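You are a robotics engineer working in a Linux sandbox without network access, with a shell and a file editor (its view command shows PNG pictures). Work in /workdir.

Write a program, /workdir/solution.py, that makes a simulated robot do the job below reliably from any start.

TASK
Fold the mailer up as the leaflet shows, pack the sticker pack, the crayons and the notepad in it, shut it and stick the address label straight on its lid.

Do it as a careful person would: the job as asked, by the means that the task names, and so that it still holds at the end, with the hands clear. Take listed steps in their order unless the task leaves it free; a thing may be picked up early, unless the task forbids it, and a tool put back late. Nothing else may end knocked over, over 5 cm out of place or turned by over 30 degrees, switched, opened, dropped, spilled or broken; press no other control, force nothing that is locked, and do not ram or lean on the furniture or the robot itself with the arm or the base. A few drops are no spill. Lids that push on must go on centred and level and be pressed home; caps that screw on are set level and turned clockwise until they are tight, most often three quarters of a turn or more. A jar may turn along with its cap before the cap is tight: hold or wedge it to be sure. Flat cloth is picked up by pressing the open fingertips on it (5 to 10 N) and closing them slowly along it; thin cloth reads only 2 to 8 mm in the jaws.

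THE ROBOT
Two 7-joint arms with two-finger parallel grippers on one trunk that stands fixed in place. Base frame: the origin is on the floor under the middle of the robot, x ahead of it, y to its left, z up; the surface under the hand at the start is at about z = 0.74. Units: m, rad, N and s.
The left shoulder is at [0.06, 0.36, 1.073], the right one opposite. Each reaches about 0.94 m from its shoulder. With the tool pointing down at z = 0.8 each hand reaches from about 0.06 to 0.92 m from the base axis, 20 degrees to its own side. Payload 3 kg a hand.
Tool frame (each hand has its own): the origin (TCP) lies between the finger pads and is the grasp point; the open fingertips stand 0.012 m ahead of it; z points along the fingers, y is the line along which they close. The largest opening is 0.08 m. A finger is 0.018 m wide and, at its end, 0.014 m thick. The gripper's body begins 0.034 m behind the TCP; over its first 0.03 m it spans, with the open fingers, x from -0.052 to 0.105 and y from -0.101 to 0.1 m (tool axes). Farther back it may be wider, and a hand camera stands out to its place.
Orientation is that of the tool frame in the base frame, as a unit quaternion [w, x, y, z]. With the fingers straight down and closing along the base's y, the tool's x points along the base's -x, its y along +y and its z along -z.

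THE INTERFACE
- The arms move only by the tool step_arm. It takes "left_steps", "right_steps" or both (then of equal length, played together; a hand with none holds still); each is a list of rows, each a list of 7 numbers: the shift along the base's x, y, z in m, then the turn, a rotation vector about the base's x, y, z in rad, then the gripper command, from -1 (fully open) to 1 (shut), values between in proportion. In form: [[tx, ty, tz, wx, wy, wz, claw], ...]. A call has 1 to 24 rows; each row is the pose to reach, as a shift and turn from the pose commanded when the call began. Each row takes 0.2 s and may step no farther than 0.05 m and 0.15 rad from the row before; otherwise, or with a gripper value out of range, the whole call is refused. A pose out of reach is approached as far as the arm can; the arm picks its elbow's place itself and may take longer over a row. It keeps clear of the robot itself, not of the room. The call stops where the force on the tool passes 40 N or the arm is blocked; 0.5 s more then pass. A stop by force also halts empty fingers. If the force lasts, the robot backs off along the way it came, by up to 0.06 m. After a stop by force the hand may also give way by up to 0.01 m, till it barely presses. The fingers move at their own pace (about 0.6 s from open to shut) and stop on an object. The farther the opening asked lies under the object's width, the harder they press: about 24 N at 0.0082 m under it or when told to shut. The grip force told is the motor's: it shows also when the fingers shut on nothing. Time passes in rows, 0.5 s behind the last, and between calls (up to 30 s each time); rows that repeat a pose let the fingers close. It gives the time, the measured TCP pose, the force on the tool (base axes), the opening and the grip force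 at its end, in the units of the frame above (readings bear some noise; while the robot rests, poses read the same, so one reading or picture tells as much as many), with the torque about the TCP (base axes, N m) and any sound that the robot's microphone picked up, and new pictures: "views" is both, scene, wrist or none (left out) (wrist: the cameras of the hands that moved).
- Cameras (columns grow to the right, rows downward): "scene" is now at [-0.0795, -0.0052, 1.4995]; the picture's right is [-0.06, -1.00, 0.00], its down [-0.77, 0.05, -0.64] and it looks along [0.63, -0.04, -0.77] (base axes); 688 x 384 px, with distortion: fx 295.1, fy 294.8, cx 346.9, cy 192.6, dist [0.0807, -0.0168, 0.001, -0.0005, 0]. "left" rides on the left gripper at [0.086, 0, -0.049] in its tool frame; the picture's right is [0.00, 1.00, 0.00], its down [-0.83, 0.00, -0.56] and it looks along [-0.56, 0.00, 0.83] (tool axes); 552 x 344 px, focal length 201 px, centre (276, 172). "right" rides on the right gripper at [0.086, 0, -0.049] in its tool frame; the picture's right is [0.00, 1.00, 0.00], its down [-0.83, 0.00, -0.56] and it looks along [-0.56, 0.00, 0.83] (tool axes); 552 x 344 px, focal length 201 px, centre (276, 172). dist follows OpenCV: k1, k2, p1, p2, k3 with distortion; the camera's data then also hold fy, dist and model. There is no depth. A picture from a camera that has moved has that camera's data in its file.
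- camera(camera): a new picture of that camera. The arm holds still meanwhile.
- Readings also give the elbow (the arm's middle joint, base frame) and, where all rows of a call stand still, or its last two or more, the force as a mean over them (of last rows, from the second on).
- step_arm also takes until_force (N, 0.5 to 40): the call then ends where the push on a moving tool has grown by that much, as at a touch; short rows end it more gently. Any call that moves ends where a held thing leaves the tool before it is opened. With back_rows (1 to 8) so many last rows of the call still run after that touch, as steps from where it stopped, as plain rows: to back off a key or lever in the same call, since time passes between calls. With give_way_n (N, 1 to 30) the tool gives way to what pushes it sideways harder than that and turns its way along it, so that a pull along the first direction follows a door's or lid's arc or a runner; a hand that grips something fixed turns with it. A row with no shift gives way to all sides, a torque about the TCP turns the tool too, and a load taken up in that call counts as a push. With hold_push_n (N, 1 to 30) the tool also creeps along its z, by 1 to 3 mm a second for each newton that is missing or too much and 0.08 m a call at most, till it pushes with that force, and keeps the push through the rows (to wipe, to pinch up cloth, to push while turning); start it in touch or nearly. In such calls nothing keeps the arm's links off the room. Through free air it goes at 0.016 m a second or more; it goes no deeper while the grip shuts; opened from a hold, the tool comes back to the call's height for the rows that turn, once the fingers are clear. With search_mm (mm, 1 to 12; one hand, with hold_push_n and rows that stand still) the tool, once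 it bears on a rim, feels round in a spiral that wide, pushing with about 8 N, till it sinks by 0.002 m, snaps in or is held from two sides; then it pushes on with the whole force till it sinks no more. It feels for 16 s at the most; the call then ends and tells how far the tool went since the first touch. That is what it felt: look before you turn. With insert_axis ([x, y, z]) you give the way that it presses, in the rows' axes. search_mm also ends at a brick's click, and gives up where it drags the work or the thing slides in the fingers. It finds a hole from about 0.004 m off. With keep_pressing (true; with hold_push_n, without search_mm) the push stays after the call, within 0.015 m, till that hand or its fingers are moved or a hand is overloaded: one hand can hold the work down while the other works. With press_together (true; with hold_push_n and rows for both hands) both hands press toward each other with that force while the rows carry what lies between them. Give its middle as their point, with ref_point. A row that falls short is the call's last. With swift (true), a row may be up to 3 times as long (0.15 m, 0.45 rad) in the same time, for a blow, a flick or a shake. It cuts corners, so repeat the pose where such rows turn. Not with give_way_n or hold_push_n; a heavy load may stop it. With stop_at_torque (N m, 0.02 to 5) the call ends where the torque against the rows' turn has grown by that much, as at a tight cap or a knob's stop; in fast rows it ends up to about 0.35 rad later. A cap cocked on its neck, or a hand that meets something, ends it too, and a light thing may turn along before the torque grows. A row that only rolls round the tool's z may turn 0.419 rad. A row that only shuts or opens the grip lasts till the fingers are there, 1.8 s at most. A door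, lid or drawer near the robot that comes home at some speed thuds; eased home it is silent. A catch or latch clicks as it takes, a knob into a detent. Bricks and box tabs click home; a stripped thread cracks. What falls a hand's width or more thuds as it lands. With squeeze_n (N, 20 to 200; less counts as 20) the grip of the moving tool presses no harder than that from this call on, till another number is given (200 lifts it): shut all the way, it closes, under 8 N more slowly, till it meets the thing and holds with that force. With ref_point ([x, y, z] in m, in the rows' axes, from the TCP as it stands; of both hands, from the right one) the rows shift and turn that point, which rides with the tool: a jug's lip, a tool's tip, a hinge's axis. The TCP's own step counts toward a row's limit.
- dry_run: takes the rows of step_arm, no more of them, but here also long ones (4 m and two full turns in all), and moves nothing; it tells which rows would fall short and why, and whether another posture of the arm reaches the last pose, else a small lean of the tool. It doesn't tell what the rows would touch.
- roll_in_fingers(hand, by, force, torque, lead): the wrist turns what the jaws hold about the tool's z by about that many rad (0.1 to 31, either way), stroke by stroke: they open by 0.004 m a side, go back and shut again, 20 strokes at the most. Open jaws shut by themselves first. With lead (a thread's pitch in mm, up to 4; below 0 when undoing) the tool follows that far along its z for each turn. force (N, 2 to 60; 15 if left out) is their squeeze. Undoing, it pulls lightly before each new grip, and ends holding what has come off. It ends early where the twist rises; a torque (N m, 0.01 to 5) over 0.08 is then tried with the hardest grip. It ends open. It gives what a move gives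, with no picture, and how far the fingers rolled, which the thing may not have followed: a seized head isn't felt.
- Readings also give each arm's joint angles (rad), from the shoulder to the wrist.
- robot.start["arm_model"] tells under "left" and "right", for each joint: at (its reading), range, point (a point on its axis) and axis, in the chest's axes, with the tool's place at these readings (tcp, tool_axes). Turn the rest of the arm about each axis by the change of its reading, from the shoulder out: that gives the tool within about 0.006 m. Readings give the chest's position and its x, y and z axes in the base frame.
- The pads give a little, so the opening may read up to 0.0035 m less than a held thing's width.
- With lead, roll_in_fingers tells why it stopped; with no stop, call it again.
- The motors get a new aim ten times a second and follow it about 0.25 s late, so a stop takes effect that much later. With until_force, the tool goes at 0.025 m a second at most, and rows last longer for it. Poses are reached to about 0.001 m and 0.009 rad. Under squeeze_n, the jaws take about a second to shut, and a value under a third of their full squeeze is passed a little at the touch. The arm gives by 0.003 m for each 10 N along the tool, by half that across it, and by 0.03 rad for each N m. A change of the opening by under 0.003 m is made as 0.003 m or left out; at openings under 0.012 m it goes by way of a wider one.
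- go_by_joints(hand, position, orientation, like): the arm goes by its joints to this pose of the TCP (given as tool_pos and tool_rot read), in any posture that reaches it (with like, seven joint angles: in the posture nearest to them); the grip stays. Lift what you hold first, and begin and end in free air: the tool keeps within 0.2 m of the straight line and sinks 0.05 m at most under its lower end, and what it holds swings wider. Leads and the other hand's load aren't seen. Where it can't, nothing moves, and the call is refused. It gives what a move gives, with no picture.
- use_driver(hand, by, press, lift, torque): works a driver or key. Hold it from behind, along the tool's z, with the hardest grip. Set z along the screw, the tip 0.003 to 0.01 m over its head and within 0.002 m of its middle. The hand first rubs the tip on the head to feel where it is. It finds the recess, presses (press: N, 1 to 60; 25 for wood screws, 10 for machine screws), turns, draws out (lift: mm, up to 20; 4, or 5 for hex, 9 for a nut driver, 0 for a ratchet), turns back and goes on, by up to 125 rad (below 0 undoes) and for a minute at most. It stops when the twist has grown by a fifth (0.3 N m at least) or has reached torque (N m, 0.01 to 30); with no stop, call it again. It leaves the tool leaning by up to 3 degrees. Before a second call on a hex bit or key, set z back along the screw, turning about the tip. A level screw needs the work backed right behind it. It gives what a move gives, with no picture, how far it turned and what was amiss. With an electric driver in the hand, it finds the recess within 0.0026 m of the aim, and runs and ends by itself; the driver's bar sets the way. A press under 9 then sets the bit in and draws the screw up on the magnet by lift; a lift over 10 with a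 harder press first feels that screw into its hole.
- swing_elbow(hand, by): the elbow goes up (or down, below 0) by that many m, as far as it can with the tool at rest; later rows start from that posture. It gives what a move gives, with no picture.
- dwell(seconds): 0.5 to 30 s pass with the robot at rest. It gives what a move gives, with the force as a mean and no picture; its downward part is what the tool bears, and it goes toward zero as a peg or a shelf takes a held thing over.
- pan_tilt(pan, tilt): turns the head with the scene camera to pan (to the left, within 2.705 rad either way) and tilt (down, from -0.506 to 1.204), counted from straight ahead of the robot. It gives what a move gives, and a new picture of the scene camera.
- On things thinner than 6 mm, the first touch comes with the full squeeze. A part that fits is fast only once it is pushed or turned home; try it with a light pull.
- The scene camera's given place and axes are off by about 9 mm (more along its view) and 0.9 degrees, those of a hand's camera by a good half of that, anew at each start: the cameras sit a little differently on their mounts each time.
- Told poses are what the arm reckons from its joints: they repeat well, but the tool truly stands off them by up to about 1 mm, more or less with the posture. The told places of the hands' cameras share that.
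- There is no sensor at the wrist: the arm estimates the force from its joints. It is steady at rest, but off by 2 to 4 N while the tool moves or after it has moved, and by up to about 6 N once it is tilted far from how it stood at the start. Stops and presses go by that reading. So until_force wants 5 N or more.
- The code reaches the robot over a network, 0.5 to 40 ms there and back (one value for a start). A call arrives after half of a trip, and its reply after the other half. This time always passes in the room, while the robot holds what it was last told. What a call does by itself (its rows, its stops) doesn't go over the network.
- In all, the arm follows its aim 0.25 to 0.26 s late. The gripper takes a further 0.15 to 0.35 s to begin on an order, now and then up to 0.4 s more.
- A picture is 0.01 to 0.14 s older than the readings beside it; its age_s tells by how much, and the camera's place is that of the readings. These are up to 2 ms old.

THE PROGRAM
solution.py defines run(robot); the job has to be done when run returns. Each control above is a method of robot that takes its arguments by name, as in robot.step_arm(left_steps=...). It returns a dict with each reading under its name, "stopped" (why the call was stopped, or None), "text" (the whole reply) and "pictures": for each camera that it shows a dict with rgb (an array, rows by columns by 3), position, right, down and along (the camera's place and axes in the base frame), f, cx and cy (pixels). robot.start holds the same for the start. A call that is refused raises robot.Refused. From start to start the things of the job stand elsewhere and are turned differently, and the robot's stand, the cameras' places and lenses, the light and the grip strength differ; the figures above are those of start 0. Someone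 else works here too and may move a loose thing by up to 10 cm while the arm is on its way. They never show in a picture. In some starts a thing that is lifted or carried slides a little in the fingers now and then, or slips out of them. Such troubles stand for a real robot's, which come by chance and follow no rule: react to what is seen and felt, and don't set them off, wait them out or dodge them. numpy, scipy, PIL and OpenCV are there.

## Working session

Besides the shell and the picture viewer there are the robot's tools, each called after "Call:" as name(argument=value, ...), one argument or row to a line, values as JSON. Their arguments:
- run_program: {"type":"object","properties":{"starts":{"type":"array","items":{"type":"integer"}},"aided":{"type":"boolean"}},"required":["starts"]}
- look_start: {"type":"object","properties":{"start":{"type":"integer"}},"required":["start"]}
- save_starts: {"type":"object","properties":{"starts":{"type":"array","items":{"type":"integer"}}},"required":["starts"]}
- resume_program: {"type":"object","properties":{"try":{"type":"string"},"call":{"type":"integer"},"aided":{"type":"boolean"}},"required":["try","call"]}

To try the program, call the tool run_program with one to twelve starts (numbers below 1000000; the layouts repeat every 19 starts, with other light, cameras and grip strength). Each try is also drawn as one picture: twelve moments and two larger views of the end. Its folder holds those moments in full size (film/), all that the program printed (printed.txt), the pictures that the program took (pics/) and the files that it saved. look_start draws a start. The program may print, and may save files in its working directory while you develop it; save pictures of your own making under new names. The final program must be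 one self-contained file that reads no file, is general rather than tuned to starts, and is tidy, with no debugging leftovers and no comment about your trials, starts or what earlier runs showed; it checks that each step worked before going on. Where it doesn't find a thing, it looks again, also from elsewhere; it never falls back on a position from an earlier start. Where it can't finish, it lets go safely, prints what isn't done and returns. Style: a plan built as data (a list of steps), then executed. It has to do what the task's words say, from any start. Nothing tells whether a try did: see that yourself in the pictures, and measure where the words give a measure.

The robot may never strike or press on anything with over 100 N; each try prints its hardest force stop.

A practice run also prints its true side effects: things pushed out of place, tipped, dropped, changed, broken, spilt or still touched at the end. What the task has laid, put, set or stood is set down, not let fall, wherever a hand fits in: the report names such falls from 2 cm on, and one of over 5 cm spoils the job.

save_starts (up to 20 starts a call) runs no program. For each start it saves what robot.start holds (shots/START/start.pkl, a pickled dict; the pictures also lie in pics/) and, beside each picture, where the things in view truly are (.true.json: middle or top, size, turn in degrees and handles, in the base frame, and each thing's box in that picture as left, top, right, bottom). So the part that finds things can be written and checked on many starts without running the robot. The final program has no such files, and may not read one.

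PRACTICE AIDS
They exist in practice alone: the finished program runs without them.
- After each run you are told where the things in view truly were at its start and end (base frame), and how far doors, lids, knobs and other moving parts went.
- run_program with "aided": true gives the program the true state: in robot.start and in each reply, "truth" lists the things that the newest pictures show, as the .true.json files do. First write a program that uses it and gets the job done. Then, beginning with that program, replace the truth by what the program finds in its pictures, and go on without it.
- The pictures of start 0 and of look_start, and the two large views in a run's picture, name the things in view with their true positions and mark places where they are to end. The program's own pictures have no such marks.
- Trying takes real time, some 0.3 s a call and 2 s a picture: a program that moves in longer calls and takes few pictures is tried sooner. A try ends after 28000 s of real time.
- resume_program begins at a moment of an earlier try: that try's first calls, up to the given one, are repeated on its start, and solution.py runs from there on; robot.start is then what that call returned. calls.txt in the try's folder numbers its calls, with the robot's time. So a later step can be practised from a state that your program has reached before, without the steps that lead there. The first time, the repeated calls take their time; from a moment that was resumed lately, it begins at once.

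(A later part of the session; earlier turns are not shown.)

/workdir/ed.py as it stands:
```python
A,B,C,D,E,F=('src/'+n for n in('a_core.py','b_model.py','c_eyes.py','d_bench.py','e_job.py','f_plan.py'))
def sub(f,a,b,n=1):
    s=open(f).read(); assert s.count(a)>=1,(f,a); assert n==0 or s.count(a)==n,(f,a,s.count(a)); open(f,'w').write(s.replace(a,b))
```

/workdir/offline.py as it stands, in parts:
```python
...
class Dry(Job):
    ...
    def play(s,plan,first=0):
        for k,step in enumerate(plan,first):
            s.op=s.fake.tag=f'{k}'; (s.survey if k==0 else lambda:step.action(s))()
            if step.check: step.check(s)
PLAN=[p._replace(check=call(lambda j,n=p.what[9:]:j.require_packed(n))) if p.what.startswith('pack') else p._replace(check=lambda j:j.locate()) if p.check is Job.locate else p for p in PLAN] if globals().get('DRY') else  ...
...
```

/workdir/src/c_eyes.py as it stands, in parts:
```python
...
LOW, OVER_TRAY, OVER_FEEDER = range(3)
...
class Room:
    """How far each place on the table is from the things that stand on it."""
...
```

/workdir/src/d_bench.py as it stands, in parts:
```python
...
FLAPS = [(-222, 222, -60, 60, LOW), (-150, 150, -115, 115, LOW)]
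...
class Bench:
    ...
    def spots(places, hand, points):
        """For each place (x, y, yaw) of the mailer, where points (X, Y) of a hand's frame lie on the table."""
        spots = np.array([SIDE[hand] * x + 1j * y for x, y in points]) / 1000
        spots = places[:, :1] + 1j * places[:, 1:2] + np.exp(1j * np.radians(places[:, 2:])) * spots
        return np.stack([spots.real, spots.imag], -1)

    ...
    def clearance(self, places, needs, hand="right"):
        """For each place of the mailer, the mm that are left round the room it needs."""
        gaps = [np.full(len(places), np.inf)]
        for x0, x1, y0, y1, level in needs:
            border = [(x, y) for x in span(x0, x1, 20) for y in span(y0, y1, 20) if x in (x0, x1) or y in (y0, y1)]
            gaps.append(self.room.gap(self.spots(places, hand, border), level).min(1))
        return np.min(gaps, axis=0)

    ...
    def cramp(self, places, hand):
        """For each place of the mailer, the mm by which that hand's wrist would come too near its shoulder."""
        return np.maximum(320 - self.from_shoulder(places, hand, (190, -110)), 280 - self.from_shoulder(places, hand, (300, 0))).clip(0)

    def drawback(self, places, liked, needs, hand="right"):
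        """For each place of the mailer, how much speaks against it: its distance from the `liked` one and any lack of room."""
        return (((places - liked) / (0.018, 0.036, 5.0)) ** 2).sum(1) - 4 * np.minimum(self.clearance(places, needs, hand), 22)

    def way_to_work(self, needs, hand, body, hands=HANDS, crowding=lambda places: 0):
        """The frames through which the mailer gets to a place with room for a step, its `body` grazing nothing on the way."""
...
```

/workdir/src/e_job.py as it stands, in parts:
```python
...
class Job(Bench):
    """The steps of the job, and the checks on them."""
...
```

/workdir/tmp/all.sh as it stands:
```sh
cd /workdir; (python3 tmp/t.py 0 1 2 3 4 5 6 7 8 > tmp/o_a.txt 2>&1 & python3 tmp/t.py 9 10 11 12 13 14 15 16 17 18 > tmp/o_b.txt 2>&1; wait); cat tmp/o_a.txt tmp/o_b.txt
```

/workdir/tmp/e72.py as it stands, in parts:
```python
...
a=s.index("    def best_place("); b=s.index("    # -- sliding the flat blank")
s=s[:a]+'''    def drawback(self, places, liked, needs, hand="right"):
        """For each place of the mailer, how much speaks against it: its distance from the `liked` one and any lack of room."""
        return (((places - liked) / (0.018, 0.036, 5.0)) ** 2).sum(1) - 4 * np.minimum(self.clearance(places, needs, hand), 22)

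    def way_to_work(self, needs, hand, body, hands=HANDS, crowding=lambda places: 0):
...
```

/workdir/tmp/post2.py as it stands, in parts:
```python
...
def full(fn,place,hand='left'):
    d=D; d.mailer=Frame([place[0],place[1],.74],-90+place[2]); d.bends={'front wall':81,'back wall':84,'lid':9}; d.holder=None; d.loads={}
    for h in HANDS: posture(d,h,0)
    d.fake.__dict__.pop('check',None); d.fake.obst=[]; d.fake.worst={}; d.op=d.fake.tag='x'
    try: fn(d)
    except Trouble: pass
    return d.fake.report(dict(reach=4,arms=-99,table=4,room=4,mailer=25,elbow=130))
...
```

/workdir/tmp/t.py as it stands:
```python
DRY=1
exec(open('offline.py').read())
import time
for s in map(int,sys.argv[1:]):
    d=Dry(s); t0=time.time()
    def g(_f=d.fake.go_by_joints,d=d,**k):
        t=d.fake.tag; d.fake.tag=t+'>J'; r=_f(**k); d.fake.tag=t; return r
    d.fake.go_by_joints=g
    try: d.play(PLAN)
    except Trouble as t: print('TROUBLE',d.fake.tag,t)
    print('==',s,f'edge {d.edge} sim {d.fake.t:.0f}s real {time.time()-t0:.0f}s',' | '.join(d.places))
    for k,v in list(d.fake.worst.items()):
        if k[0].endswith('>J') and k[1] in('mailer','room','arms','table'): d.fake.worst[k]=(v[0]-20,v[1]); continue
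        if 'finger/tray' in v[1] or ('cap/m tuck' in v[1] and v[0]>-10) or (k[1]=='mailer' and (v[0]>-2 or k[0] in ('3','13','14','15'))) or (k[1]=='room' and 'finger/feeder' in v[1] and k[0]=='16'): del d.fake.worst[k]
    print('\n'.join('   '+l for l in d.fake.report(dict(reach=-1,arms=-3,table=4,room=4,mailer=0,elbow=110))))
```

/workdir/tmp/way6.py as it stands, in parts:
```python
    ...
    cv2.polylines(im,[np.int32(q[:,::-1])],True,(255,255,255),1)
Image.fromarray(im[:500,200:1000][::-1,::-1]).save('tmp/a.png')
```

```bash
cd /workdir && cat src/e_job.py src/f_plan.py | tail -n +331
```

```text
        """The pose of an open hand whose inner finger is behind a lid wing, bent by `angle`."""
        axes = attitude(BEHIND, 30, np.interp(angle, [0, 100], [-10, -38]))
        at = self.on_panel("right lid wing", (125, 192, -slack), {"lid": self.bends["lid"], "right lid wing": angle})
        return self.mailer.of(hand).pose(at, axes, WIDEST, (leading_corner(axes, heading(-angle - 90))[0], WIDEST / 2 + 14, FINGERTIP))

    def fold_wing(self, hand):
        arms, helper, pusher = self.arms, OTHER[hand], partial(self.wing_pusher, hand)
        self.hold_lid(helper)
        behind = pusher(min(self.bends.get(hand + " lid wing", 0), 60), 14)
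        arms.go(hand, self.aside(hand, behind, 60, 40), self.aside(hand, behind, 30), behind)
        self.expect({hand + " lid wing": 89})
        arms.go(hand, *map(pusher, span(0, 171, 12)), pace=10, rest=3)
        clear = pusher(76, 12)
        arms.go(hand, *[pusher(angle, 3) for angle in span(171, 85, 15)], clear, self.aside(hand, clear, 60, 30), pace=20)
        arms.go(helper, raised(arms.aim[helper], 2.5))
        arms.grip(helper, 40)
        arms.go(helper, raised(arms.aim[helper], 45), raised(self.parked(helper), 70))

    def flap_cage(self, flap, lid=-14.0):
        """The pose of the open left hand with the tuck flap's edge in the corner between its palm and its front finger."""
        at = self.on_panel("tuck flap", (45, 283, CARD / 2), {"lid": lid, "tuck flap": flap})
        return self.mailer.of("left").pose(at, attitude(OUTWARD, np.interp(flap, [12, 100, 125], [-14, 8, 23]), BEHIND), 66, (0, 31, PALM))

    def crease_flap(self):
        """Starts the tuck flap's bend in a pinch and then pushes it end on: a push across it would only shut the lid."""
        arms, lid, flap = self.arms, self.bends["lid"], self.bends.get("tuck flap", 0)
        if flap < 20:
            self.hold_lid("left")
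            self.expect({"lid": 0, "tuck flap": 20})
            arms.go("left", *[self.flap_grip("left", lid - share * (lid + 14), 38 * share) for share in span(0, 1, 0.2)], pace=8)
            arms.grip("left", 66)
            flap = 12
        else:
            around = opened(self.flap_cage(flap, lid + 4), WIDEST)
            arms.go("left", raised(arms.aim["left"], 90), raised(around, 80), raised(around, 10))
        self.expect({"lid": 0, "tuck flap": 58})
        arms.go("left", raised(self.flap_cage(flap), 8), pace=10)
        arms.go("left", *map(self.flap_cage, span(flap, 120, 12)), pace=5, rest=2)
        arms.go("left", *map(self.flap_cage, span(120, 60, 15)), pace=15)

    def lid_clamp(self, lid, radius, tilt, gap):
        """The pose of the left hand, tilted against the lid, whose rear fingertip lies on it `radius` mm from its hinge."""
        at = self.on_panel("lid", (45, 117.1 + radius, 0), {"lid": lid})
        return self.mailer.of("left").pose(at, attitude(OUTWARD, lid - tilt, BEHIND), gap, (0, -gap / 2, FINGERTIP))

    def clamp_lid(self, lid):
        """Closes the left hand in on the lid and the tuck flap. Only its tip may meet the flap, whose edge would stick on a pad."""
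        arms, clamp = self.arms, partial(self.lid_clamp, lid)
        arms.go("left", clamp(86, 56, WIDEST), pace=10, rest=1)
        for station in (78, 64, WIDEST), (66, 62, WIDEST), (62, 59, 78), (58, 56, 76), (58, 51, 68), (58, 46, 61), (58, 46, 55):
            arms.go("left", clamp(*station), pace=3, swing=0.05, rest=1)
        if arms.grip_force("left") > 9:
            arms.grip("left", WIDEST)
            raise Trouble("the tuck flap is jammed between the fingers")

    def tuck_flap_in(self):
        """One finger lowers the lid while the other keeps the tuck flap bent. The right hand holds the box down meanwhile."""
        arms, clamp, lid = self.arms, self.lid_clamp, self.bends["lid"]
        holder = self.mailer.pose((87, -67, LID_TOP), attitude(INWARD, 55, OUTWARD), point=(-9, 0, FINGERTIP))
        beside, near = self.aside("right", holder, 70, 60), self.aside("right", holder, 10, 14)
        self.approach({"right": [beside]})
        arms.go("right", near)
        self.press("right", holder, 18)
        if lid < 25:
            lid = 8
            self.crease_flap()
        else:
            lid = min(lid + 4, 56)
            arms.go("left", raised(arms.aim["left"], 60), drawn_back(clamp(lid, 86, 56, WIDEST), 70))
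        self.clamp_lid(lid)
        self.expect(SHUT)
        arms.go("left", *[clamp(angle, 58, 46, 55) for angle in span(lid, 56, 8)], pace=8, swing=0.07)
        arms.go("left", clamp(65, 56, 51, 55), clamp(72, 55, 60, 55), pace=3, swing=0.05, rest=1)
        arms.go("right", near, beside, pace=20)
        arms.go("left", clamp(76, 54, 68, 62), pace=3, swing=0.05, rest=1)

    def shut_lid(self):
        arms, clamp = self.arms, partial(self.lid_clamp, gap=WIDEST)
        if self.bends["lid"] < 70:
            self.tuck_flap_in()
        else:
            self.approach({"left": [drawn_back(clamp(76, 54, 68), 70)]})
        arms.go("left", clamp(76, 54, 68), pace=15, rest=2)
        arms.go("left", clamp(84, 56, 74), clamp(94, 56, 84), pace=3, rest=5)
        arms.go("left", drawn_back(arms.aim["left"], 70), pace=15)

    # -- the label

    @staticmethod
    def label_grip(frame, at, gap=0.0):
        """The pose of the right hand with its pads sloping down toward the label's far end and their foremost corner at `at`."""
        axes = turn(turn((1, 0, 0), -40) @ UP, 50) @ attitude(INWARD, 50, BEHIND)
        return frame.pose(at, axes, gap, (-9, 0, FINGERTIP))

    def peel_label(self):
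        arms = self.arms
        arms.go("right", self.label.pose((0, -20, 130), attitude(BEHIND), 40), rest=2)
        self.seek_label(self.look("right"))
        grip = partial(self.label_grip, self.label)
        arms.go("right", self.label.pose((40, -70, 150), attitude(BEHIND), 40))
        arms.take_posture("right", LABEL_POSTURE, grip((0, -70, 90)))
        arms.go("right", grip((0, -70, 3), 40))
        arms.go("right", grip((0, -28, 3), 40), pace=8)
        arms.go("right", grip((0, -28, 3)), rest=4)
        self.loads["right"] = "label", arms.aim["right"]
        arms.go("right", *[grip((0, y, z)) for y, z in ((-24, 15), (-18, 35), (-5, 60), (-5, 100))], pace=4)

    def sight_label(self, plane, lookouts, start=-np.inf):
        """Finds the label in that plane over the lid with the left hand's camera."""
        for pose in lookouts:
            self.arms.go("left", pose, rest=2)
            found = find_label(self.look("left")[0], plane, 75, 45, start)
            if found:
                return found
        return None

    def straightened(self, pose, plane):
        """The right hand's pose, changed so that the label that it holds comes to lie as the frame `plane`."""
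        lookouts = [self.mailer.of("left").pose((x, y, 200), attitude(INWARD, 34, OUTWARD), WIDEST) for x, y in ((85, 65), (100, 85))]
        found = self.sight_label(plane, lookouts, -10)
        if not found and not self.attempt:
            raise Trouble("the label is not seen in the fingers")
        x, y, angle = found or (0, 0, 0)
        slip = np.array([x, y, 0]) - np.clip([x, y, 0], -7, 7)      # less than that may be the camera's error
        rotation = turn(plane.axes[:, 2], -angle)
        return Pose(plane.origin + rotation @ (pose.place - plane.world(slip)), rotation @ pose.axes, pose.gap)

    def stick_label(self):
        """Lays the label on the lid from its far end on and holds it down while the fingers leave it."""
        arms = self.arms
        if "right" not in self.loads or find_label(self.look("right")[0], self.label, 75, 135):
            self.peel_label()
        def corner(slope):
            return np.array([LABEL_ASIDE, 44, LID_TOP]) - 71 * turn((1, 0, 0), -slope)[:, 1]
        def laying(slope, gap=0.0):
            way = corner(slope) - shown + gap / 2 * turn((1, 0, 0), -40) @ UP
            return opened(shifted(held, self.mailer.axes @ way), gap)
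        shown = corner(LABEL_DROOP) + 20 * UP
        held = self.label_grip(self.mailer, shown)
        self.approach({"right": [self.aside("right", held, 90, 50)]}, pace=25)
        arms.go("right", held, pace=20)
        plane = Frame(self.mailer.world(shown + 32 * turn((1, 0, 0), -LABEL_DROOP)[:, 1]), self.mailer.yaw)
        held = self.straightened(held, plane.sloped(LABEL_DROOP))
        holder = self.mailer.of("left").pose((17 - LABEL_ASIDE, 26, LID_TOP), attitude(OUTWARD, 27, OUTWARD), point=(9, 0, FINGERTIP))
        arms.go("left", self.aside("left", arms.aim["left"], 70), self.aside("left", holder, 90, 90))
        arms.go("right", held, *map(laying, span(LABEL_DROOP, 12, 7)), pace=3)
        arms.go("left", raised(holder, 30))
        self.press("left", holder, 12)
        arms.go("right", laying(12, 7), laying(12, 14), rest=3)
        del self.loads["right"]
        away = shifted(arms.aim["right"], self.mailer.axes @ (10, -40, 0))
        arms.go("right", away, pace=4)
        arms.move({"right": [self.aside("right", away, 120, 120)], "left": [raised(holder, 40)]})
        self.retire({"right": self.parked("right")})

    def smooth_label(self):
        """Dabs the whole label down, from its middle to its ends; a stroke would drag the light box along."""
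        for gap in (0, 28, 56):
            for x in (0, -20, 20):
                dab = self.mailer.of("left").pose((x - LABEL_ASIDE, 0, LID_TOP - gap / 40), attitude(OUTWARD), gap)
                self.arms.go("left", raised(dab, 14), rest=1)
                self.press("left", dab, 12)
                self.arms.go("left", raised(dab, 14))
        self.arms.go("left", raised(dab, 90))

    def require_label(self):
        lid = Frame(self.mailer.world((LABEL_ASIDE, 0, LID_TOP)), self.mailer.yaw)
        found = self.sight_label(lid, [lid.of("left").pose((x, 0, 130), attitude(OUTWARD), WIDEST) for x in (10, 50, 90)])
        self.require({"tuck flap": 80, "lid": 84})
        if not found:
            raise Trouble("the label is not seen on the lid")
        if abs(wrap(lid.yaw + found[2] - self.mailer.yaw)) > 6:
            raise Trouble("the label is not straight")

    # -- troubles

    def back_off(self):
        """Takes the hands clear of everything, with whatever they still carry, and looks at the mailer afresh."""
        arms = self.arms
        self.forget_lost_items()
        for hand in self.free_hands():
            if arms.tip(hand)[2] < TABLE + 0.23:
                if hand not in self.loads and arms.aim[hand].gap < 30:
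                    arms.grip(hand, 30, may_stop=True)
                arms.go(hand, drawn_back(arms.aim[hand], 90), pace=20, may_stop=True)
        if self.holder:
            self.let_go()
        self.park()
        if self.room:
            self.locate(*self.unsure)

    def put_down(self):
        """Sets what the hands carry back where they took it."""
        for hand, (_, pose) in self.loads.items():
            self.arms.go(hand, raised(pose, 80), raised(pose, 1), pace=20, may_stop=True)
            self.arms.grip(hand, pose.gap + 24)
            self.arms.go(hand, drawn_back(self.arms.aim[hand], 80))


# ---------------------------------------------------------------- the plan

Step = namedtuple("Step", "what action check")
TRIES = 3


def call(method, *arguments):
    return lambda job: method(job, *arguments)


PLAN = [
    Step("find the things on the table", Job.survey, None),
    Step("lift the lid off the table", Job.start_back_wall, call(Job.require, {"back wall": 14})),
    Step("fold up the front wall", Job.raise_front_wall, call(Job.require, {"front wall": 66})),
    Step("fold up the back wall", Job.raise_back_wall, call(Job.require, {"back wall": 74})),
    *[Step(f"fold in the {hand} ears", call(Job.fold_ears, hand), call(Job.require, {hand + " back ear": 66, hand + " front ear": 66}))
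      for hand in ("right", "left")],
    *[Step(f"roll the {hand} side over the ears", call(Job.fold_side, hand), call(Job.require, {hand + " outer wall": 78}))
      for hand in ("left", "right")],
    Step("stand the box clear of the tray", Job.make_room_to_pack, Job.locate),
    *[Step(f"pack the {name}", call(Job.pack, name, x, floor), call(Job.require_packed, name))
      for name, x, floor in (("sticker pack", 40, CARD), ("crayons", -40, CARD), ("notepad", 40, CARD + 17))],
    Step("stand the box clear for shutting", Job.make_room_to_shut, None),
    *[Step(f"fold in the {hand} wing", call(Job.fold_wing, hand), call(Job.require, {hand + " lid wing": 70})) for hand in HANDS],
    Step("shut the lid", Job.shut_lid, call(Job.require, {"tuck flap": 80, "lid": 84})),
    Step("stick the label on the lid", Job.stick_label, None),
    Step("press the label down", Job.smooth_label, Job.require_label),
]


def execute(job, plan):
    """Runs the steps in order, each with its check, and gives those that are left undone."""
    for number, step in enumerate(plan):
        for job.attempt in range(TRIES):
            try:
                if job.attempt:
                    job.back_off()
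                step.action(job)
                if step.check:
                    step.check(job)
                break
            except (Trouble, job.robot.Refused) as trouble:
                print(f"{step.what}: {trouble}")
        else:
            return plan[number:]
    return []


def run(robot):
    job = Job(robot)
    undone = execute(job, PLAN)
    for ending in (job.back_off, job.put_down) if undone else ():
        try:
            ending()
        except (Trouble, robot.Refused) as trouble:
            print(f"letting go: {trouble}")
    print("Not done: " + "; ".join(step.what for step in undone) if undone else "The mailer is packed, shut and labelled.")
```

```bash
cd /workdir && cat tmp/o_a.txt tmp/o_b.txt | cut -c1-260; sed -n '/^class Room/,$p' src/c_eyes.py
```

```text
== 0 edge 0.29 sim 692s real 18s 0.38,-0.07,0 | 0.46,-0.03,5 [16] | 0.44,-0.03,10 [25] | 0.46,-0.01,5 [4] | 0.47,0.00,0 | 0.47,-0.10,-5 | 0.47,-0.01,0

== 1 edge 0.44 sim 673s real 17s 0.53,-0.02,0 | 0.52,-0.01,0 [86] | 0.52,-0.01,0 [79] | 0.52,-0.01,0 [79] | 0.52,-0.01,0 | 0.52,-0.01,0

== 2 edge 0.29 sim 678s real 18s 0.38,-0.03,0 | 0.42,0.03,-10 [-8] | 0.47,-0.04,0 [4] | 0.45,-0.03,10 [6] | 0.45,0.00,-5 | 0.47,0.00,0
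   1>slide: room 0 (r cam/feeder)
   3: room -0 (r slab/feeder)
   5>fold_back_ear: room -1 (l cam/tray)
== 3 edge 0.34 sim 723s real 18s 0.43,-0.02,77 | 0.43,-0.02,38 | 0.43,-0.02,0 | 0.44,0.01,-5 [69] | 0.46,0.00,0 [52] | 0.46,0.00,0 [49] | 0.46,0.00,0 | 0.46,0.00,0

== 4 edge 0.29 sim 694s real 18s 0.38,-0.07,-25 | 0.38,-0.07,0 | 0.47,0.00,0 [27] | 0.46,-0.01,5 [47] | 0.47,0.00,0 [27] | 0.47,0.00,0 | 0.47,-0.06,0

== 5 edge 0.24 sim 718s real 18s 0.33,-0.11,0 | 0.39,-0.07,20 [14] | 0.54,-0.16,-15 [-6] | 0.44,-0.14,10 [-6] | 0.48,-0.05,-10 | 0.47,-0.14,0 | 0.47,-0.06,0
   4>fold_front_ear: arms -6 (cap/bar)
   5>locate>J: mailer -9 (l finger/m tuck flap)
   5>fold_back_ear: room 3 (l cam/tray)
== 6 edge 0.34 sim 683s real 18s 0.43,-0.01,0 | 0.46,0.00,0 [98] | 0.46,0.00,0 [98] | 0.46,0.00,0 [98] | 0.46,0.00,0 | 0.47,-0.03,0

== 7 edge 0.34 sim 729s real 19s 0.43,-0.14,0 | 0.42,-0.05,15 [11] | 0.51,-0.15,-15 [6] | 0.45,-0.11,10 [6] | 0.47,-0.01,0 | 0.46,-0.08,-5 | 0.47,-0.01,0
   3: room 4 (l slab/tray)
   4>fold_back_ear: room 2 (r cam/feeder)
   5>fold_back_ear: room 0 (l cam/tray)
== 8 edge 0.34 sim 692s real 18s 0.43,-0.08,0 | 0.43,-0.08,15 [20] | 0.48,-0.12,0 [28] | 0.46,-0.08,10 [23] | 0.47,-0.01,0 | 0.47,-0.04,0
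   4>fold_front_ear: arms -6 (cap/bar)
== 9 edge 0.29 sim 682s real 18s 0.38,-0.05,0 | 0.45,0.00,0 [25] | 0.47,-0.06,0 [34] | 0.47,-0.05,0 [57] | 0.47,-0.01,0 | 0.47,-0.01,0

== 10 edge 0.34 sim 676s real 18s 0.43,-0.09,0 | 0.47,-0.09,5 [20] | 0.47,-0.14,5 [32] | 0.47,-0.10,10 [32] | 0.47,-0.01,0 | 0.47,-0.07,0

== 11 edge 0.34 sim 674s real 18s 0.43,-0.05,0 | 0.47,0.00,0 [59] | 0.46,0.00,0 [69] | 0.47,0.00,0 [59] | 0.47,0.00,0 | 0.47,-0.04,-5

== 12 edge 0.34 sim 689s real 18s 0.43,-0.09,0 | 0.45,-0.08,15 [16] | 0.47,-0.13,5 [24] | 0.45,-0.15,10 [32] | 0.47,-0.01,0 | 0.47,-0.04,0
   4>fold_front_ear: arms -5 (cap/bar)
== 13 edge 0.39 sim 685s real 17s 0.48,-0.07,0 | 0.47,-0.03,0 [20] | 0.47,-0.09,5 [37] | 0.47,-0.03,0 [23] | 0.47,-0.01,0 | 0.47,-0.06,-5

== 14 edge 0.29 sim 702s real 18s 0.38,-0.13,0 | 0.41,-0.01,20 [4] | 0.51,-0.06,5 [4] | 0.43,-0.06,10 [9] | 0.47,-0.01,0 | 0.47,-0.02,0 | 0.45,-0.02,0
   1>locate>J: room -4 (l l7/leaflet)
   1: room 0 (l j7/leaflet)
   3: room -7 (l j7/leaflet)
   4>fold_back_ear: room -9 (r cam/feeder)
   5>locate>J: mailer -0 (l slab/m tuck flap)
   5>fold_back_ear: room -1 (l cam/tray)
   15: room 3 (l j7/leaflet)
== 15 edge 0.24 sim 722s real 19s 0.33,-0.09,0 | 0.43,-0.06,20 [16] | 0.45,-0.15,10 [16] | 0.47,-0.14,10 [14] | 0.47,-0.01,0 | 0.47,-0.07,0 | 0.44,-0.03,10
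   5>fold_back_ear: room 3 (l cam/tray)
   15: room -13 (l j7/leaflet)
== 16 edge 0.29 sim 694s real 18s 0.38,-0.15,0 | 0.56,-0.05,-10 [8] | 0.50,-0.11,-5 [20] | 0.56,0.07,-25 [-25] | 0.47,0.00,0 | 0.47,-0.08,5
   6>roll_side: arms -6 (bar/cap)
   15: room -8 (l j7/leaflet)
== 17 edge 0.29 sim 688s real 18s 0.38,-0.07,0 | 0.46,-0.02,5 [22] | 0.44,-0.02,10 [20] | 0.46,0.00,5 [4] | 0.47,0.00,0 | 0.47,-0.04,0

== 18 edge 0.39 sim 677s real 18s 0.48,-0.05,0 | 0.47,-0.04,0 [23] | 0.47,-0.09,10 [41] | 0.47,-0.06,5 [48] | 0.47,-0.01,0 | 0.47,-0.04,0

class Room:
    """How far each place on the table is from the things that stand on it."""
    CELL = 0.004
    CORNER = np.array([0.15, -0.8])
    OVERHANG = 7.0      # mm of a thing's rim under which some view still sees bare table

    def __init__(self, views, edge, tray, label):
        cells = self.CORNER + self.CELL * np.stack(np.mgrid[:230, :400], -1)
        points = np.concatenate([cells, np.full_like(cells[..., :1], TABLE)], -1)
        bare = np.any([view.sample(view.wood + view.pink, view.project(points)) > 0.5 for view in views], axis=0)
        bare = cv2.morphologyEx(np.uint8(bare | (cells[..., 0] < edge + 0.015)), cv2.MORPH_CLOSE, np.ones((3, 3)))
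        bare = cv2.morphologyEx(bare, cv2.MORPH_OPEN, np.ones((7, 7))) > 0
        from_tray, from_label = (np.linalg.norm(cells - place[:2], axis=-1) for place in (tray, label))
        frees = np.logical_or.accumulate([bare & (from_tray > 0.075) & (from_label > 0.055), from_tray < 0.175, from_label < 0.14])
        self.gaps = [1000 * self.CELL * (distance_transform_edt(free) - distance_transform_edt(~free)) for free in frees]

    def gap(self, points, level):
        """Millimetres from each point (x, y) to the nearest thing that reaches up to that level."""
        cells = np.moveaxis((points - self.CORNER) / self.CELL, -1, 0)
        return map_coordinates(self.gaps[level], cells, order=0, mode="nearest") - self.OVERHANG
```

```bash
cd /workdir && cat offline.py | head -220; ls runs | grep -E "start(16|35|54|73)$"; ls tmp
```

```text
import sys,json,glob,pickle,zlib; sys.path.insert(0,'/workdir')
import model
exec(''.join(open(f).read() for f in ['src/a_core.py','src/b_model.py']+sorted(glob.glob('src/[c-f]_*.py'))))
EDGE=[.29,.44,.29,.34,.29,.24,.34,.34,.34,.29,.34,.34,.34,.39,.29,.24,.29,.29,.39]
LEAF=[.77,.93,.73,.8,.76,.68,.78,.75,.79,.72,.84,.81,.84,.89,.69,.69,.72,.74,.84]
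WALL=[.72,.82,.78,.77,.71,.64,.72,.69,.65,.73,.69,.68,.66,.86,.75,.64,.68,.66,.71]
def layout(s):
    T={t['name']:t for f in glob.glob(f'shots/{s}/pics/*.true.json') for t in json.load(open(f))['things']}
    st,lb=T['sticker pack'],T['address label']
    tray=('tray',np.array([*st['centre'][:2],.751]),turn(UP,st['yaw']),np.array([.08,.12,.011]))
    R=turn(UP,lb['yaw']); fd=('feeder',np.array([*lb['centre'][:2],.7775])+R[:,1]*.029,R,np.array([.06,.072,.0385]))
    leaf=('leaflet',np.array([LEAF[s]+.05,-.05,.89]),np.eye(3),np.array([.03,.25,.15]))
    wall=('wall',np.array([.3,WALL[s]+.05,1.]),np.eye(3),np.array([2,.05,1.]))
    return T,[tray,fd,leaf,wall]
def panel_boxes(frame,bends):
    out=[]; P=fold(bends)
    for n,p in PANELS.items():
        A,b=P[n]; L=[(p.outline.min(0),p.outline.max(0))]; g=np.sign(p.pivot[0])
        if 'wing' in n: L=[((87,165),(136,210)),((87,143),(122,218)),((87,125),(104,226))]
        if 'ear' in n: e=np.sign(p.pivot[1]); L=[((95,62*e),(150,102*e)),((95,62*e),(130,114*e))]
        for lo,hi in L:
            lo,hi=(np.array(v,float)*(g if len(L)>1 else 1,1) for v in (lo,hi))
            out.append(('m '+n,frame.world(A@np.array([*(lo+hi)/2,1.5])+b),frame.axes@A,np.array([*abs(hi-lo)/2,1.5])/1000))
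    return out
class TrueRoom(Room):
    OVERHANG=0
    def __init__(s,obst,edge):
        cells=s.CORNER+s.CELL*np.stack(np.mgrid[:230,:400],-1); occ=[]
        for n,c,R,h in obst[:3]: occ.append((np.abs((cells-c[:2])@R[:2,:2])<h[:2]).all(-1))
        s.gaps=[1000*s.CELL*(distance_transform_edt(~o)-distance_transform_edt(o)) for o in (occ[0]|occ[1]|occ[2],occ[1]|occ[2],occ[2])]
class Dry(Job):
    def __init__(s,start):
        s.no=start; s.T,obst=layout(start); s.fake=model.Fake(start,obst); s.fake.edge=EDGE[start]; s.obst=obst
        Job.__init__(s,s.fake); s.fake.chains=s.arms.chains; s.edge=EDGE[start]; m=s.T['mailer']; s.mailer=Frame([*m['centre'][:2],.74],m['yaw'])
        s.hide=(); s.fake.extra=lambda:[b for b in panel_boxes(s.mailer,s.bends) if b[0][2:] not in s.hide]; s.places=[]; s.op=''
        for name in ('slide','take_hold','carry','let_go','fold_back_ear','fold_front_ear','raise_side','square_back_wall','roll_side','pick_item','locate'):
            def wrapped(*a,_f=getattr(s,name),_n=name,**k):
                old=s.fake.tag; s.fake.tag=s.op+'>'+_n
                if _n in('slide','carry'): g=a[0][-1] if _n=='carry' else a[0]; s.places.append(f'{g.origin[0]:.2f},{g.origin[1]:.2f},{wrap(g.yaw+90):.0f}'); extra=s.fake.extra; s.fake.extra=None
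                if _n=='carry' and int(s.op)<7: R=s.room; s.room=TrueRoom(s.obst[:2]+s.obst[1:2],0); s.places[-1]+=f" [{s.clearance(np.array([[*f.origin[:2],f.yaw] for f in a[0]]),FLAPS).min():.0f}]"; s.room=R
                r=_f(*a,**k); s.fake.tag=old
                if _n in('slide','carry'): s.fake.extra=extra
                if _n=='slide': s.mailer=a[0]
                if _n=='fold_back_ear' and s.bends['back wall']<86: s.bends['back wall']=72
                return r
            setattr(s,name,wrapped)
    def look(s,*c): return []
    def approach(s,routes,**o): s.arms.move(routes,**o)
    def locate(s,*g): s.park()
    def seek_item(s,name,views=()): t=s.T[name]; s.items[name]=Frame([*t['centre'][:2],t['centre'][2]+t['size'][2]/2],t['yaw']-90)
    def seek_label(s,views=()): t=s.T['address label']; s.label=Frame(t['centre'],t['yaw'])
    def require_packed(s,name): s.arms.go("left", s.item_grip(s.mailer, (-260, -50, 120), WIDEST)); s.locate()
    def sight_label(s,plane,lookouts,start=0):
        for p in lookouts: s.arms.go('left',p,rest=2)
        return 0,0,0
    def still_holds(s,h): return True
    def survey(s):
        s.retire({h:s.lookout(h,0) for h in HANDS}); square=Frame(s.mailer.origin,-90)
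        for at,camera in (((140,-70,240),-60),((140,30,180),10)): s.arms.move({h:[square.of(h).pose(at,attitude(camera),WIDEST)] for h in HANDS},rest=2)
        for n in ITEMS: s.seek_item(n)
        s.seek_label(); s.room=s.fake.room=TrueRoom(s.obst,s.edge)
        for f in glob.glob(f'runs/05[2-9]_start{s.no}/state01.pkl')+glob.glob(f'runs/05[45]_start{s.no}/stateEND.pkl')+sorted(f for f in glob.glob('runs/0[6-9]*_start*/state01.pkl') if int(f.split('start')[1].split('/')[0])%19==s.no): s.room.OVERHANG=Room.OVERHANG; s.room.gaps=[g.astype(float) for g in pickle.loads(zlib.decompress(open(f,'rb').read()))['gaps']]
    def play(s,plan,first=0):
        for k,step in enumerate(plan,first):
            s.op=s.fake.tag=f'{k}'; (s.survey if k==0 else lambda:step.action(s))()
            if step.check: step.check(s)
PLAN=[p._replace(check=call(lambda j,n=p.what[9:]:j.require_packed(n))) if p.what.startswith('pack') else p._replace(check=lambda j:j.locate()) if p.check is Job.locate else p for p in PLAN] if globals().get('DRY') else PLAN
def swung(pose,deg,h='right'):
    """joints for pose with the elbow swung outward by about deg"""
    a=model.Arm(h); q,e=a.ik(pose.place,pose.axes,np.array(ELBOWS_UP),100)
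    def ang(q):
        P=a.fk(q)[2]; u=P[4]-P[1]; u/=np.linalg.norm(u); up=UP-u*u[2]; up/=np.linalg.norm(up); out=np.cross(u,up)*SIDE[h]
        return np.degrees(np.arctan2((P[3]-P[1])@out,(P[3]-P[1])@up))
    for i in range(400):
        d=deg-ang(q)
        if abs(d)<.5: break
        t,T,P,A=a.fk(q); J=np.vstack([np.cross(A,t-P).T,A.T]); n=np.linalg.svd(J)[2][-1]
        n*=np.sign((ang(q+1e-3*n)-ang(q))*d); q,e=a.ik(pose.place,pose.axes,q+n*min(.05,abs(d)/100),3)
    return q,a.fk(q)[2][3]
068_start35
070_start54
076_start73
a.png
all.sh
arms3.py
b.png
blk.py
body.py
chk.py
clamp.py
d_ops_old.py
e.py
e1.py
e71.py
e72.py
e_job_057.py
e_job_061.py
e_job_062.py
e_job_066.py
ed1.py
ed2.py
foot.pkl
foot.py
foot2.py
g1.py
g2.py
g3.py
lay.py
lay2.py
m1.png
m2.png
mean.npy
mounts.pkl
o1.py
o2.py
o_a.txt
o_b.txt
outline.py
p.py
plan.py
post.py
post2.py
post3.py
reg.py
reg_new.txt
reg_old.txt
roomv.py
s.py
s1.py
s2.py
scenes.py
shut.py
src_068
src_070
surv.py
surv2.py
t.py
t2.py
t3.py
t4.py
t5.py
t6.py
t7.py
tr.py
u.py
w1.py
wall.py
way.py
way5.py
way6.py
```

```bash
cd /workdir && cat > tmp/places.py <<'EOF'
DRY=1
exec(open('offline.py').read())
# draws, for a layout, the true obstacles, the map and the needs at each chosen place
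s=int(sys.argv[1]); d=Dry(s)
rec=[]
orig=d.way_to_work
def w(needs,hand,body,*a,**k):
    way=orig(needs,hand,body,*a,**k); rec.append((d.op,needs,hand,body,way)); return way
d.way_to_work=w
d.play(PLAN[:8])
S=800
def px(p): return (int((0.5-p[1])*S*.8),int((0.9-p[0])*S*.8))
tiles=[]
for op,needs,hand,body,way in rec:
    im=np.full((int(.75*S*.8),int(1.0*S*.8),3),255,np.uint8)
    cells=Room.CORNER+Room.CELL*np.stack(np.mgrid[:230,:400],-1)
    for c in cells[d.room.gaps[0]<0]: cv2.circle(im,px(c),2,(215,215,215),-1)
    for n,c,R,h in d.obst[:3]:
        cv2.polylines(im,[np.array([px(c+R@(h*np.array([a,b,0]))) for a,b in((1,1),(1,-1),(-1,-1),(-1,1))])],True,(0,0,0),1)
    cv2.line(im,px((d.edge,.5)),px((d.edge,-.5)),(0,0,0),1)
    f=way[-1]; P=np.array([[*f.origin[:2],f.yaw]])
    for L,col in((needs,(0,0,255)),(body,(255,0,0))):
        for x0,x1,y0,y1,lv in L:
            pts=d.spots(P,hand,[(x0,y0),(x1,y0),(x1,y1),(x0,y1)])[0]
            cv2.polylines(im,[np.array([px(p) for p in pts])],True,col,2 if lv==LOW else 1)
    cv2.polylines(im,[np.array([px(f.origin) for f in way])],False,(0,160,0),2)
    cv2.putText(im,f'{op} needs {d.clearance(P,needs,hand)[0]:.0f} body {d.clearance(P,body,hand)[0]:.0f} cr {d.cramp(P,"left")[0]:.0f} {d.cramp(P,"right")[0]:.0f}',(5,20),0,.6,(0,0,0),1)
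    tiles.append(im)
cv2.imwrite('tmp/a.png',np.vstack([np.hstack(tiles[:2]),np.hstack(tiles[2:4])]))
print(d.places)
EOF
python3 tmp/places.py 16
```

```text
['0.38,-0.15,0', '0.56,-0.05,-10 [8]', '0.50,-0.11,-5 [20]', '0.56,0.07,-25 [-25]', '0.47,0.00,0']
```

View /workdir/tmp/a.png

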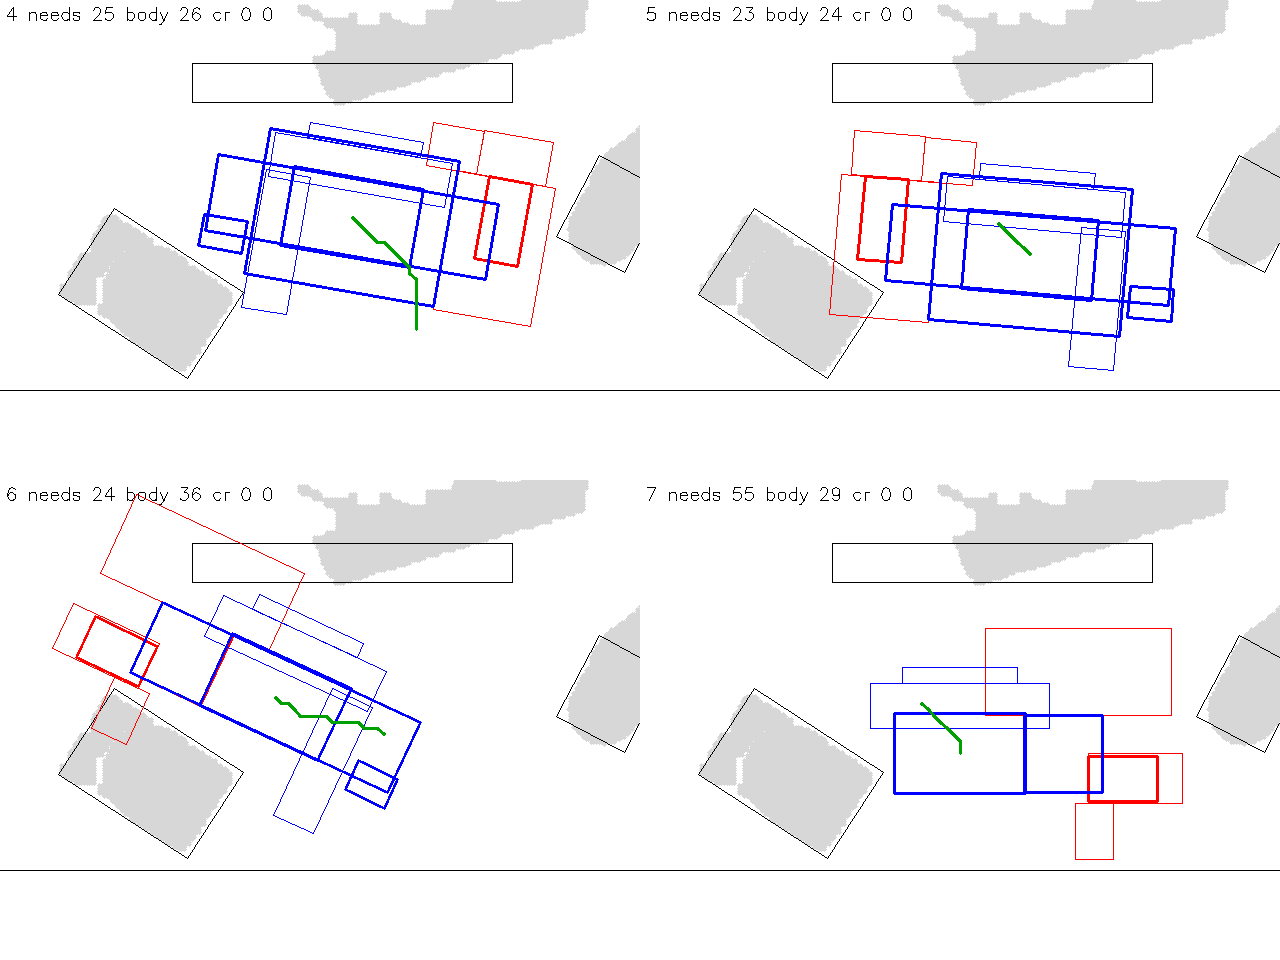

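```bash
cd /workdir && python3 - <<'EOF'
exec(open('ed.py').read())
sub('offline.py',"""s.clearance(np.array([[*f.origin[:2],f.yaw] for f in a[0]]),FLAPS).min()""","""s.clearance(np.array([[*f.origin[:2],f.yaw] for f in a[0]]),[b for b in s.last[0] if b[4]==LOW],s.last[1]).min()""")
sub('offline.py',"""    def look(s,*c): return []""","""    def way_to_work(s,needs,hand,body,*a,**k): s.last=body,hand; return Job.way_to_work(s,needs,hand,body,*a,**k)
    def look(s,*c): return []""")
sub(D,"""        return (((places - liked) / (0.018, 0.036, 5.0)) ** 2).sum(1) - 4 * np.minimum(self.clearance(places, needs, hand), 22)""",
"""        return (((places - liked) / (0.018, 0.036, 5.0)) ** 2).sum(1) + np.maximum(20 - self.clearance(places, needs, hand), 0) ** 2 / 5""")
EOF
cp tmp/o_a.txt tmp/o_a0.txt; cp tmp/o_b.txt tmp/o_b0.txt; tmp/all.sh | cut -c1-230
```

```text
bash: tmp/all.sh: Permission denied
```

```bash
cd /workdir && bash tmp/all.sh | cut -c1-230
```

```text
== 0 edge 0.29 sim 691s real 18s 0.38,-0.07,0 | 0.45,-0.02,0 [16] | 0.44,-0.03,10 [16] | 0.45,-0.01,0 [16] | 0.47,0.00,0 | 0.47,-0.10,-5 | 0.47,-0.01,0

== 1 edge 0.44 sim 673s real 16s 0.53,-0.02,0 | 0.52,-0.01,0 [86] | 0.52,-0.01,0 [79] | 0.52,-0.01,0 [92] | 0.52,-0.01,0 | 0.52,-0.01,0

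== 2 edge 0.29 sim 678s real 17s 0.38,-0.03,0 | 0.42,0.03,-10 [-8] | 0.47,-0.04,0 [4] | 0.45,-0.03,10 [6] | 0.46,0.00,-5 | 0.47,0.00,0
   1>slide: room 0 (r cam/feeder)
   3: room -0 (r slab/feeder)
   5>fold_back_ear: room -1 (l cam/tray)
== 3 edge 0.34 sim 723s real 18s 0.43,-0.02,77 | 0.43,-0.02,38 | 0.43,-0.02,0 | 0.44,0.01,-5 [69] | 0.46,0.00,0 [52] | 0.46,0.00,0 [49] | 0.46,0.00,0 | 0.46,0.00,0

== 4 edge 0.29 sim 694s real 18s 0.38,-0.07,-25 | 0.38,-0.07,0 | 0.47,0.00,0 [27] | 0.46,-0.01,5 [47] | 0.47,0.00,0 [45] | 0.47,0.00,0 | 0.47,-0.06,0

== 5 edge 0.24 sim 717s real 18s 0.33,-0.11,0 | 0.39,-0.07,20 [14] | 0.54,-0.16,-15 [-6] | 0.45,-0.14,10 [-6] | 0.48,-0.05,-10 | 0.47,-0.14,0 | 0.47,-0.06,0
   4>fold_front_ear: arms -6 (cap/bar)
   5>locate>J: mailer -9 (l finger/m tuck flap)
   5>fold_back_ear: room 3 (l cam/tray)
== 6 edge 0.34 sim 683s real 17s 0.43,-0.01,0 | 0.46,0.00,0 [98] | 0.46,0.00,0 [98] | 0.46,0.00,0 [108] | 0.46,0.00,0 | 0.47,-0.03,0

== 7 edge 0.34 sim 729s real 18s 0.43,-0.14,0 | 0.42,-0.05,15 [11] | 0.51,-0.15,-15 [6] | 0.45,-0.11,10 [6] | 0.47,-0.01,0 | 0.46,-0.08,-5 | 0.47,-0.01,0
   3: room 4 (l slab/tray)
   4>fold_back_ear: room 2 (r cam/feeder)
   5>fold_back_ear: room 0 (l cam/tray)
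== 8 edge 0.34 sim 690s real 16s 0.43,-0.07,0 | 0.46,-0.07,5 [12] | 0.47,-0.12,5 [24] | 0.46,-0.08,10 [23] | 0.47,-0.01,0 | 0.47,-0.04,0
   5>fold_back_ear: room 2 (l cam/tray)
== 9 edge 0.29 sim 680s real 17s 0.38,-0.05,0 | 0.46,0.00,0 [20] | 0.47,-0.05,0 [30] | 0.47,-0.05,0 [49] | 0.47,-0.01,0 | 0.47,-0.01,0
   5>fold_back_ear: room 3 (l cam/tray)
== 10 edge 0.34 sim 676s real 17s 0.43,-0.09,0 | 0.48,-0.09,0 [23] | 0.48,-0.13,5 [32] | 0.47,-0.09,10 [20] | 0.47,-0.01,0 | 0.47,-0.07,0
   5>fold_back_ear: room 1 (l cam/tray)
== 11 edge 0.34 sim 674s real 17s 0.43,-0.05,0 | 0.47,0.00,0 [59] | 0.46,0.00,0 [69] | 0.47,0.00,0 [60] | 0.47,0.00,0 | 0.47,-0.04,-5

== 12 edge 0.34 sim 689s real 17s 0.43,-0.08,0 | 0.44,-0.08,10 [16] | 0.48,-0.12,0 [25] | 0.48,-0.16,5 [13] | 0.47,-0.01,0 | 0.47,-0.04,0
   5>fold_back_ear: room 2 (l cam/tray)
   6>raise_side: room 1 (l slab/tray)
== 13 edge 0.39 sim 685s real 17s 0.48,-0.06,0 | 0.47,-0.03,0 [20] | 0.47,-0.09,5 [37] | 0.47,-0.03,0 [23] | 0.47,-0.01,0 | 0.47,-0.06,-5

== 14 edge 0.29 sim 705s real 18s 0.38,-0.13,0 | 0.42,0.00,25 [4] | 0.51,-0.06,5 [4] | 0.42,-0.06,10 [9] | 0.47,-0.01,0 | 0.47,-0.02,0 | 0.45,-0.01,0
   1>locate>J: room -4 (l l7/leaflet)
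   1: room 0 (l j7/leaflet)
   3: room -7 (l j7/leaflet)
   5>locate>J: mailer -10 (l finger/m tuck flap)
   5>fold_back_ear: room -1 (l cam/tray)
   15: room 0 (l j7/leaflet)
== 15 edge 0.24 sim 723s real 19s 0.33,-0.09,0 | 0.43,-0.07,15 [16] | 0.49,-0.15,0 [9] | 0.46,-0.13,10 [22] | 0.47,-0.01,0 | 0.47,-0.07,0 | 0.44,-0.02,10
   5>fold_back_ear: room 2 (l cam/tray)
   6>raise_side: room 4 (l slab/tray)
   15: room -16 (l j7/leaflet)
== 16 edge 0.29 sim 689s real 18s 0.38,-0.15,0 | 0.55,-0.05,-10 [11] | 0.50,-0.08,-10 [18] | 0.49,-0.04,-25 [11] | 0.47,0.00,0 | 0.47,-0.08,5
   7>locate>J: mailer -4 (r slab/m right lid wing)
   15: room -8 (l j7/leaflet)
== 17 edge 0.29 sim 688s real 16s 0.38,-0.07,0 | 0.46,-0.02,5 [22] | 0.44,-0.02,10 [20] | 0.46,0.00,5 [25] | 0.47,0.00,0 | 0.47,-0.04,0

== 18 edge 0.39 sim 677s real 16s 0.48,-0.05,0 | 0.47,-0.04,0 [23] | 0.47,-0.10,5 [41] | 0.47,-0.06,5 [48] | 0.47,-0.01,0 | 0.47,-0.04,0
```

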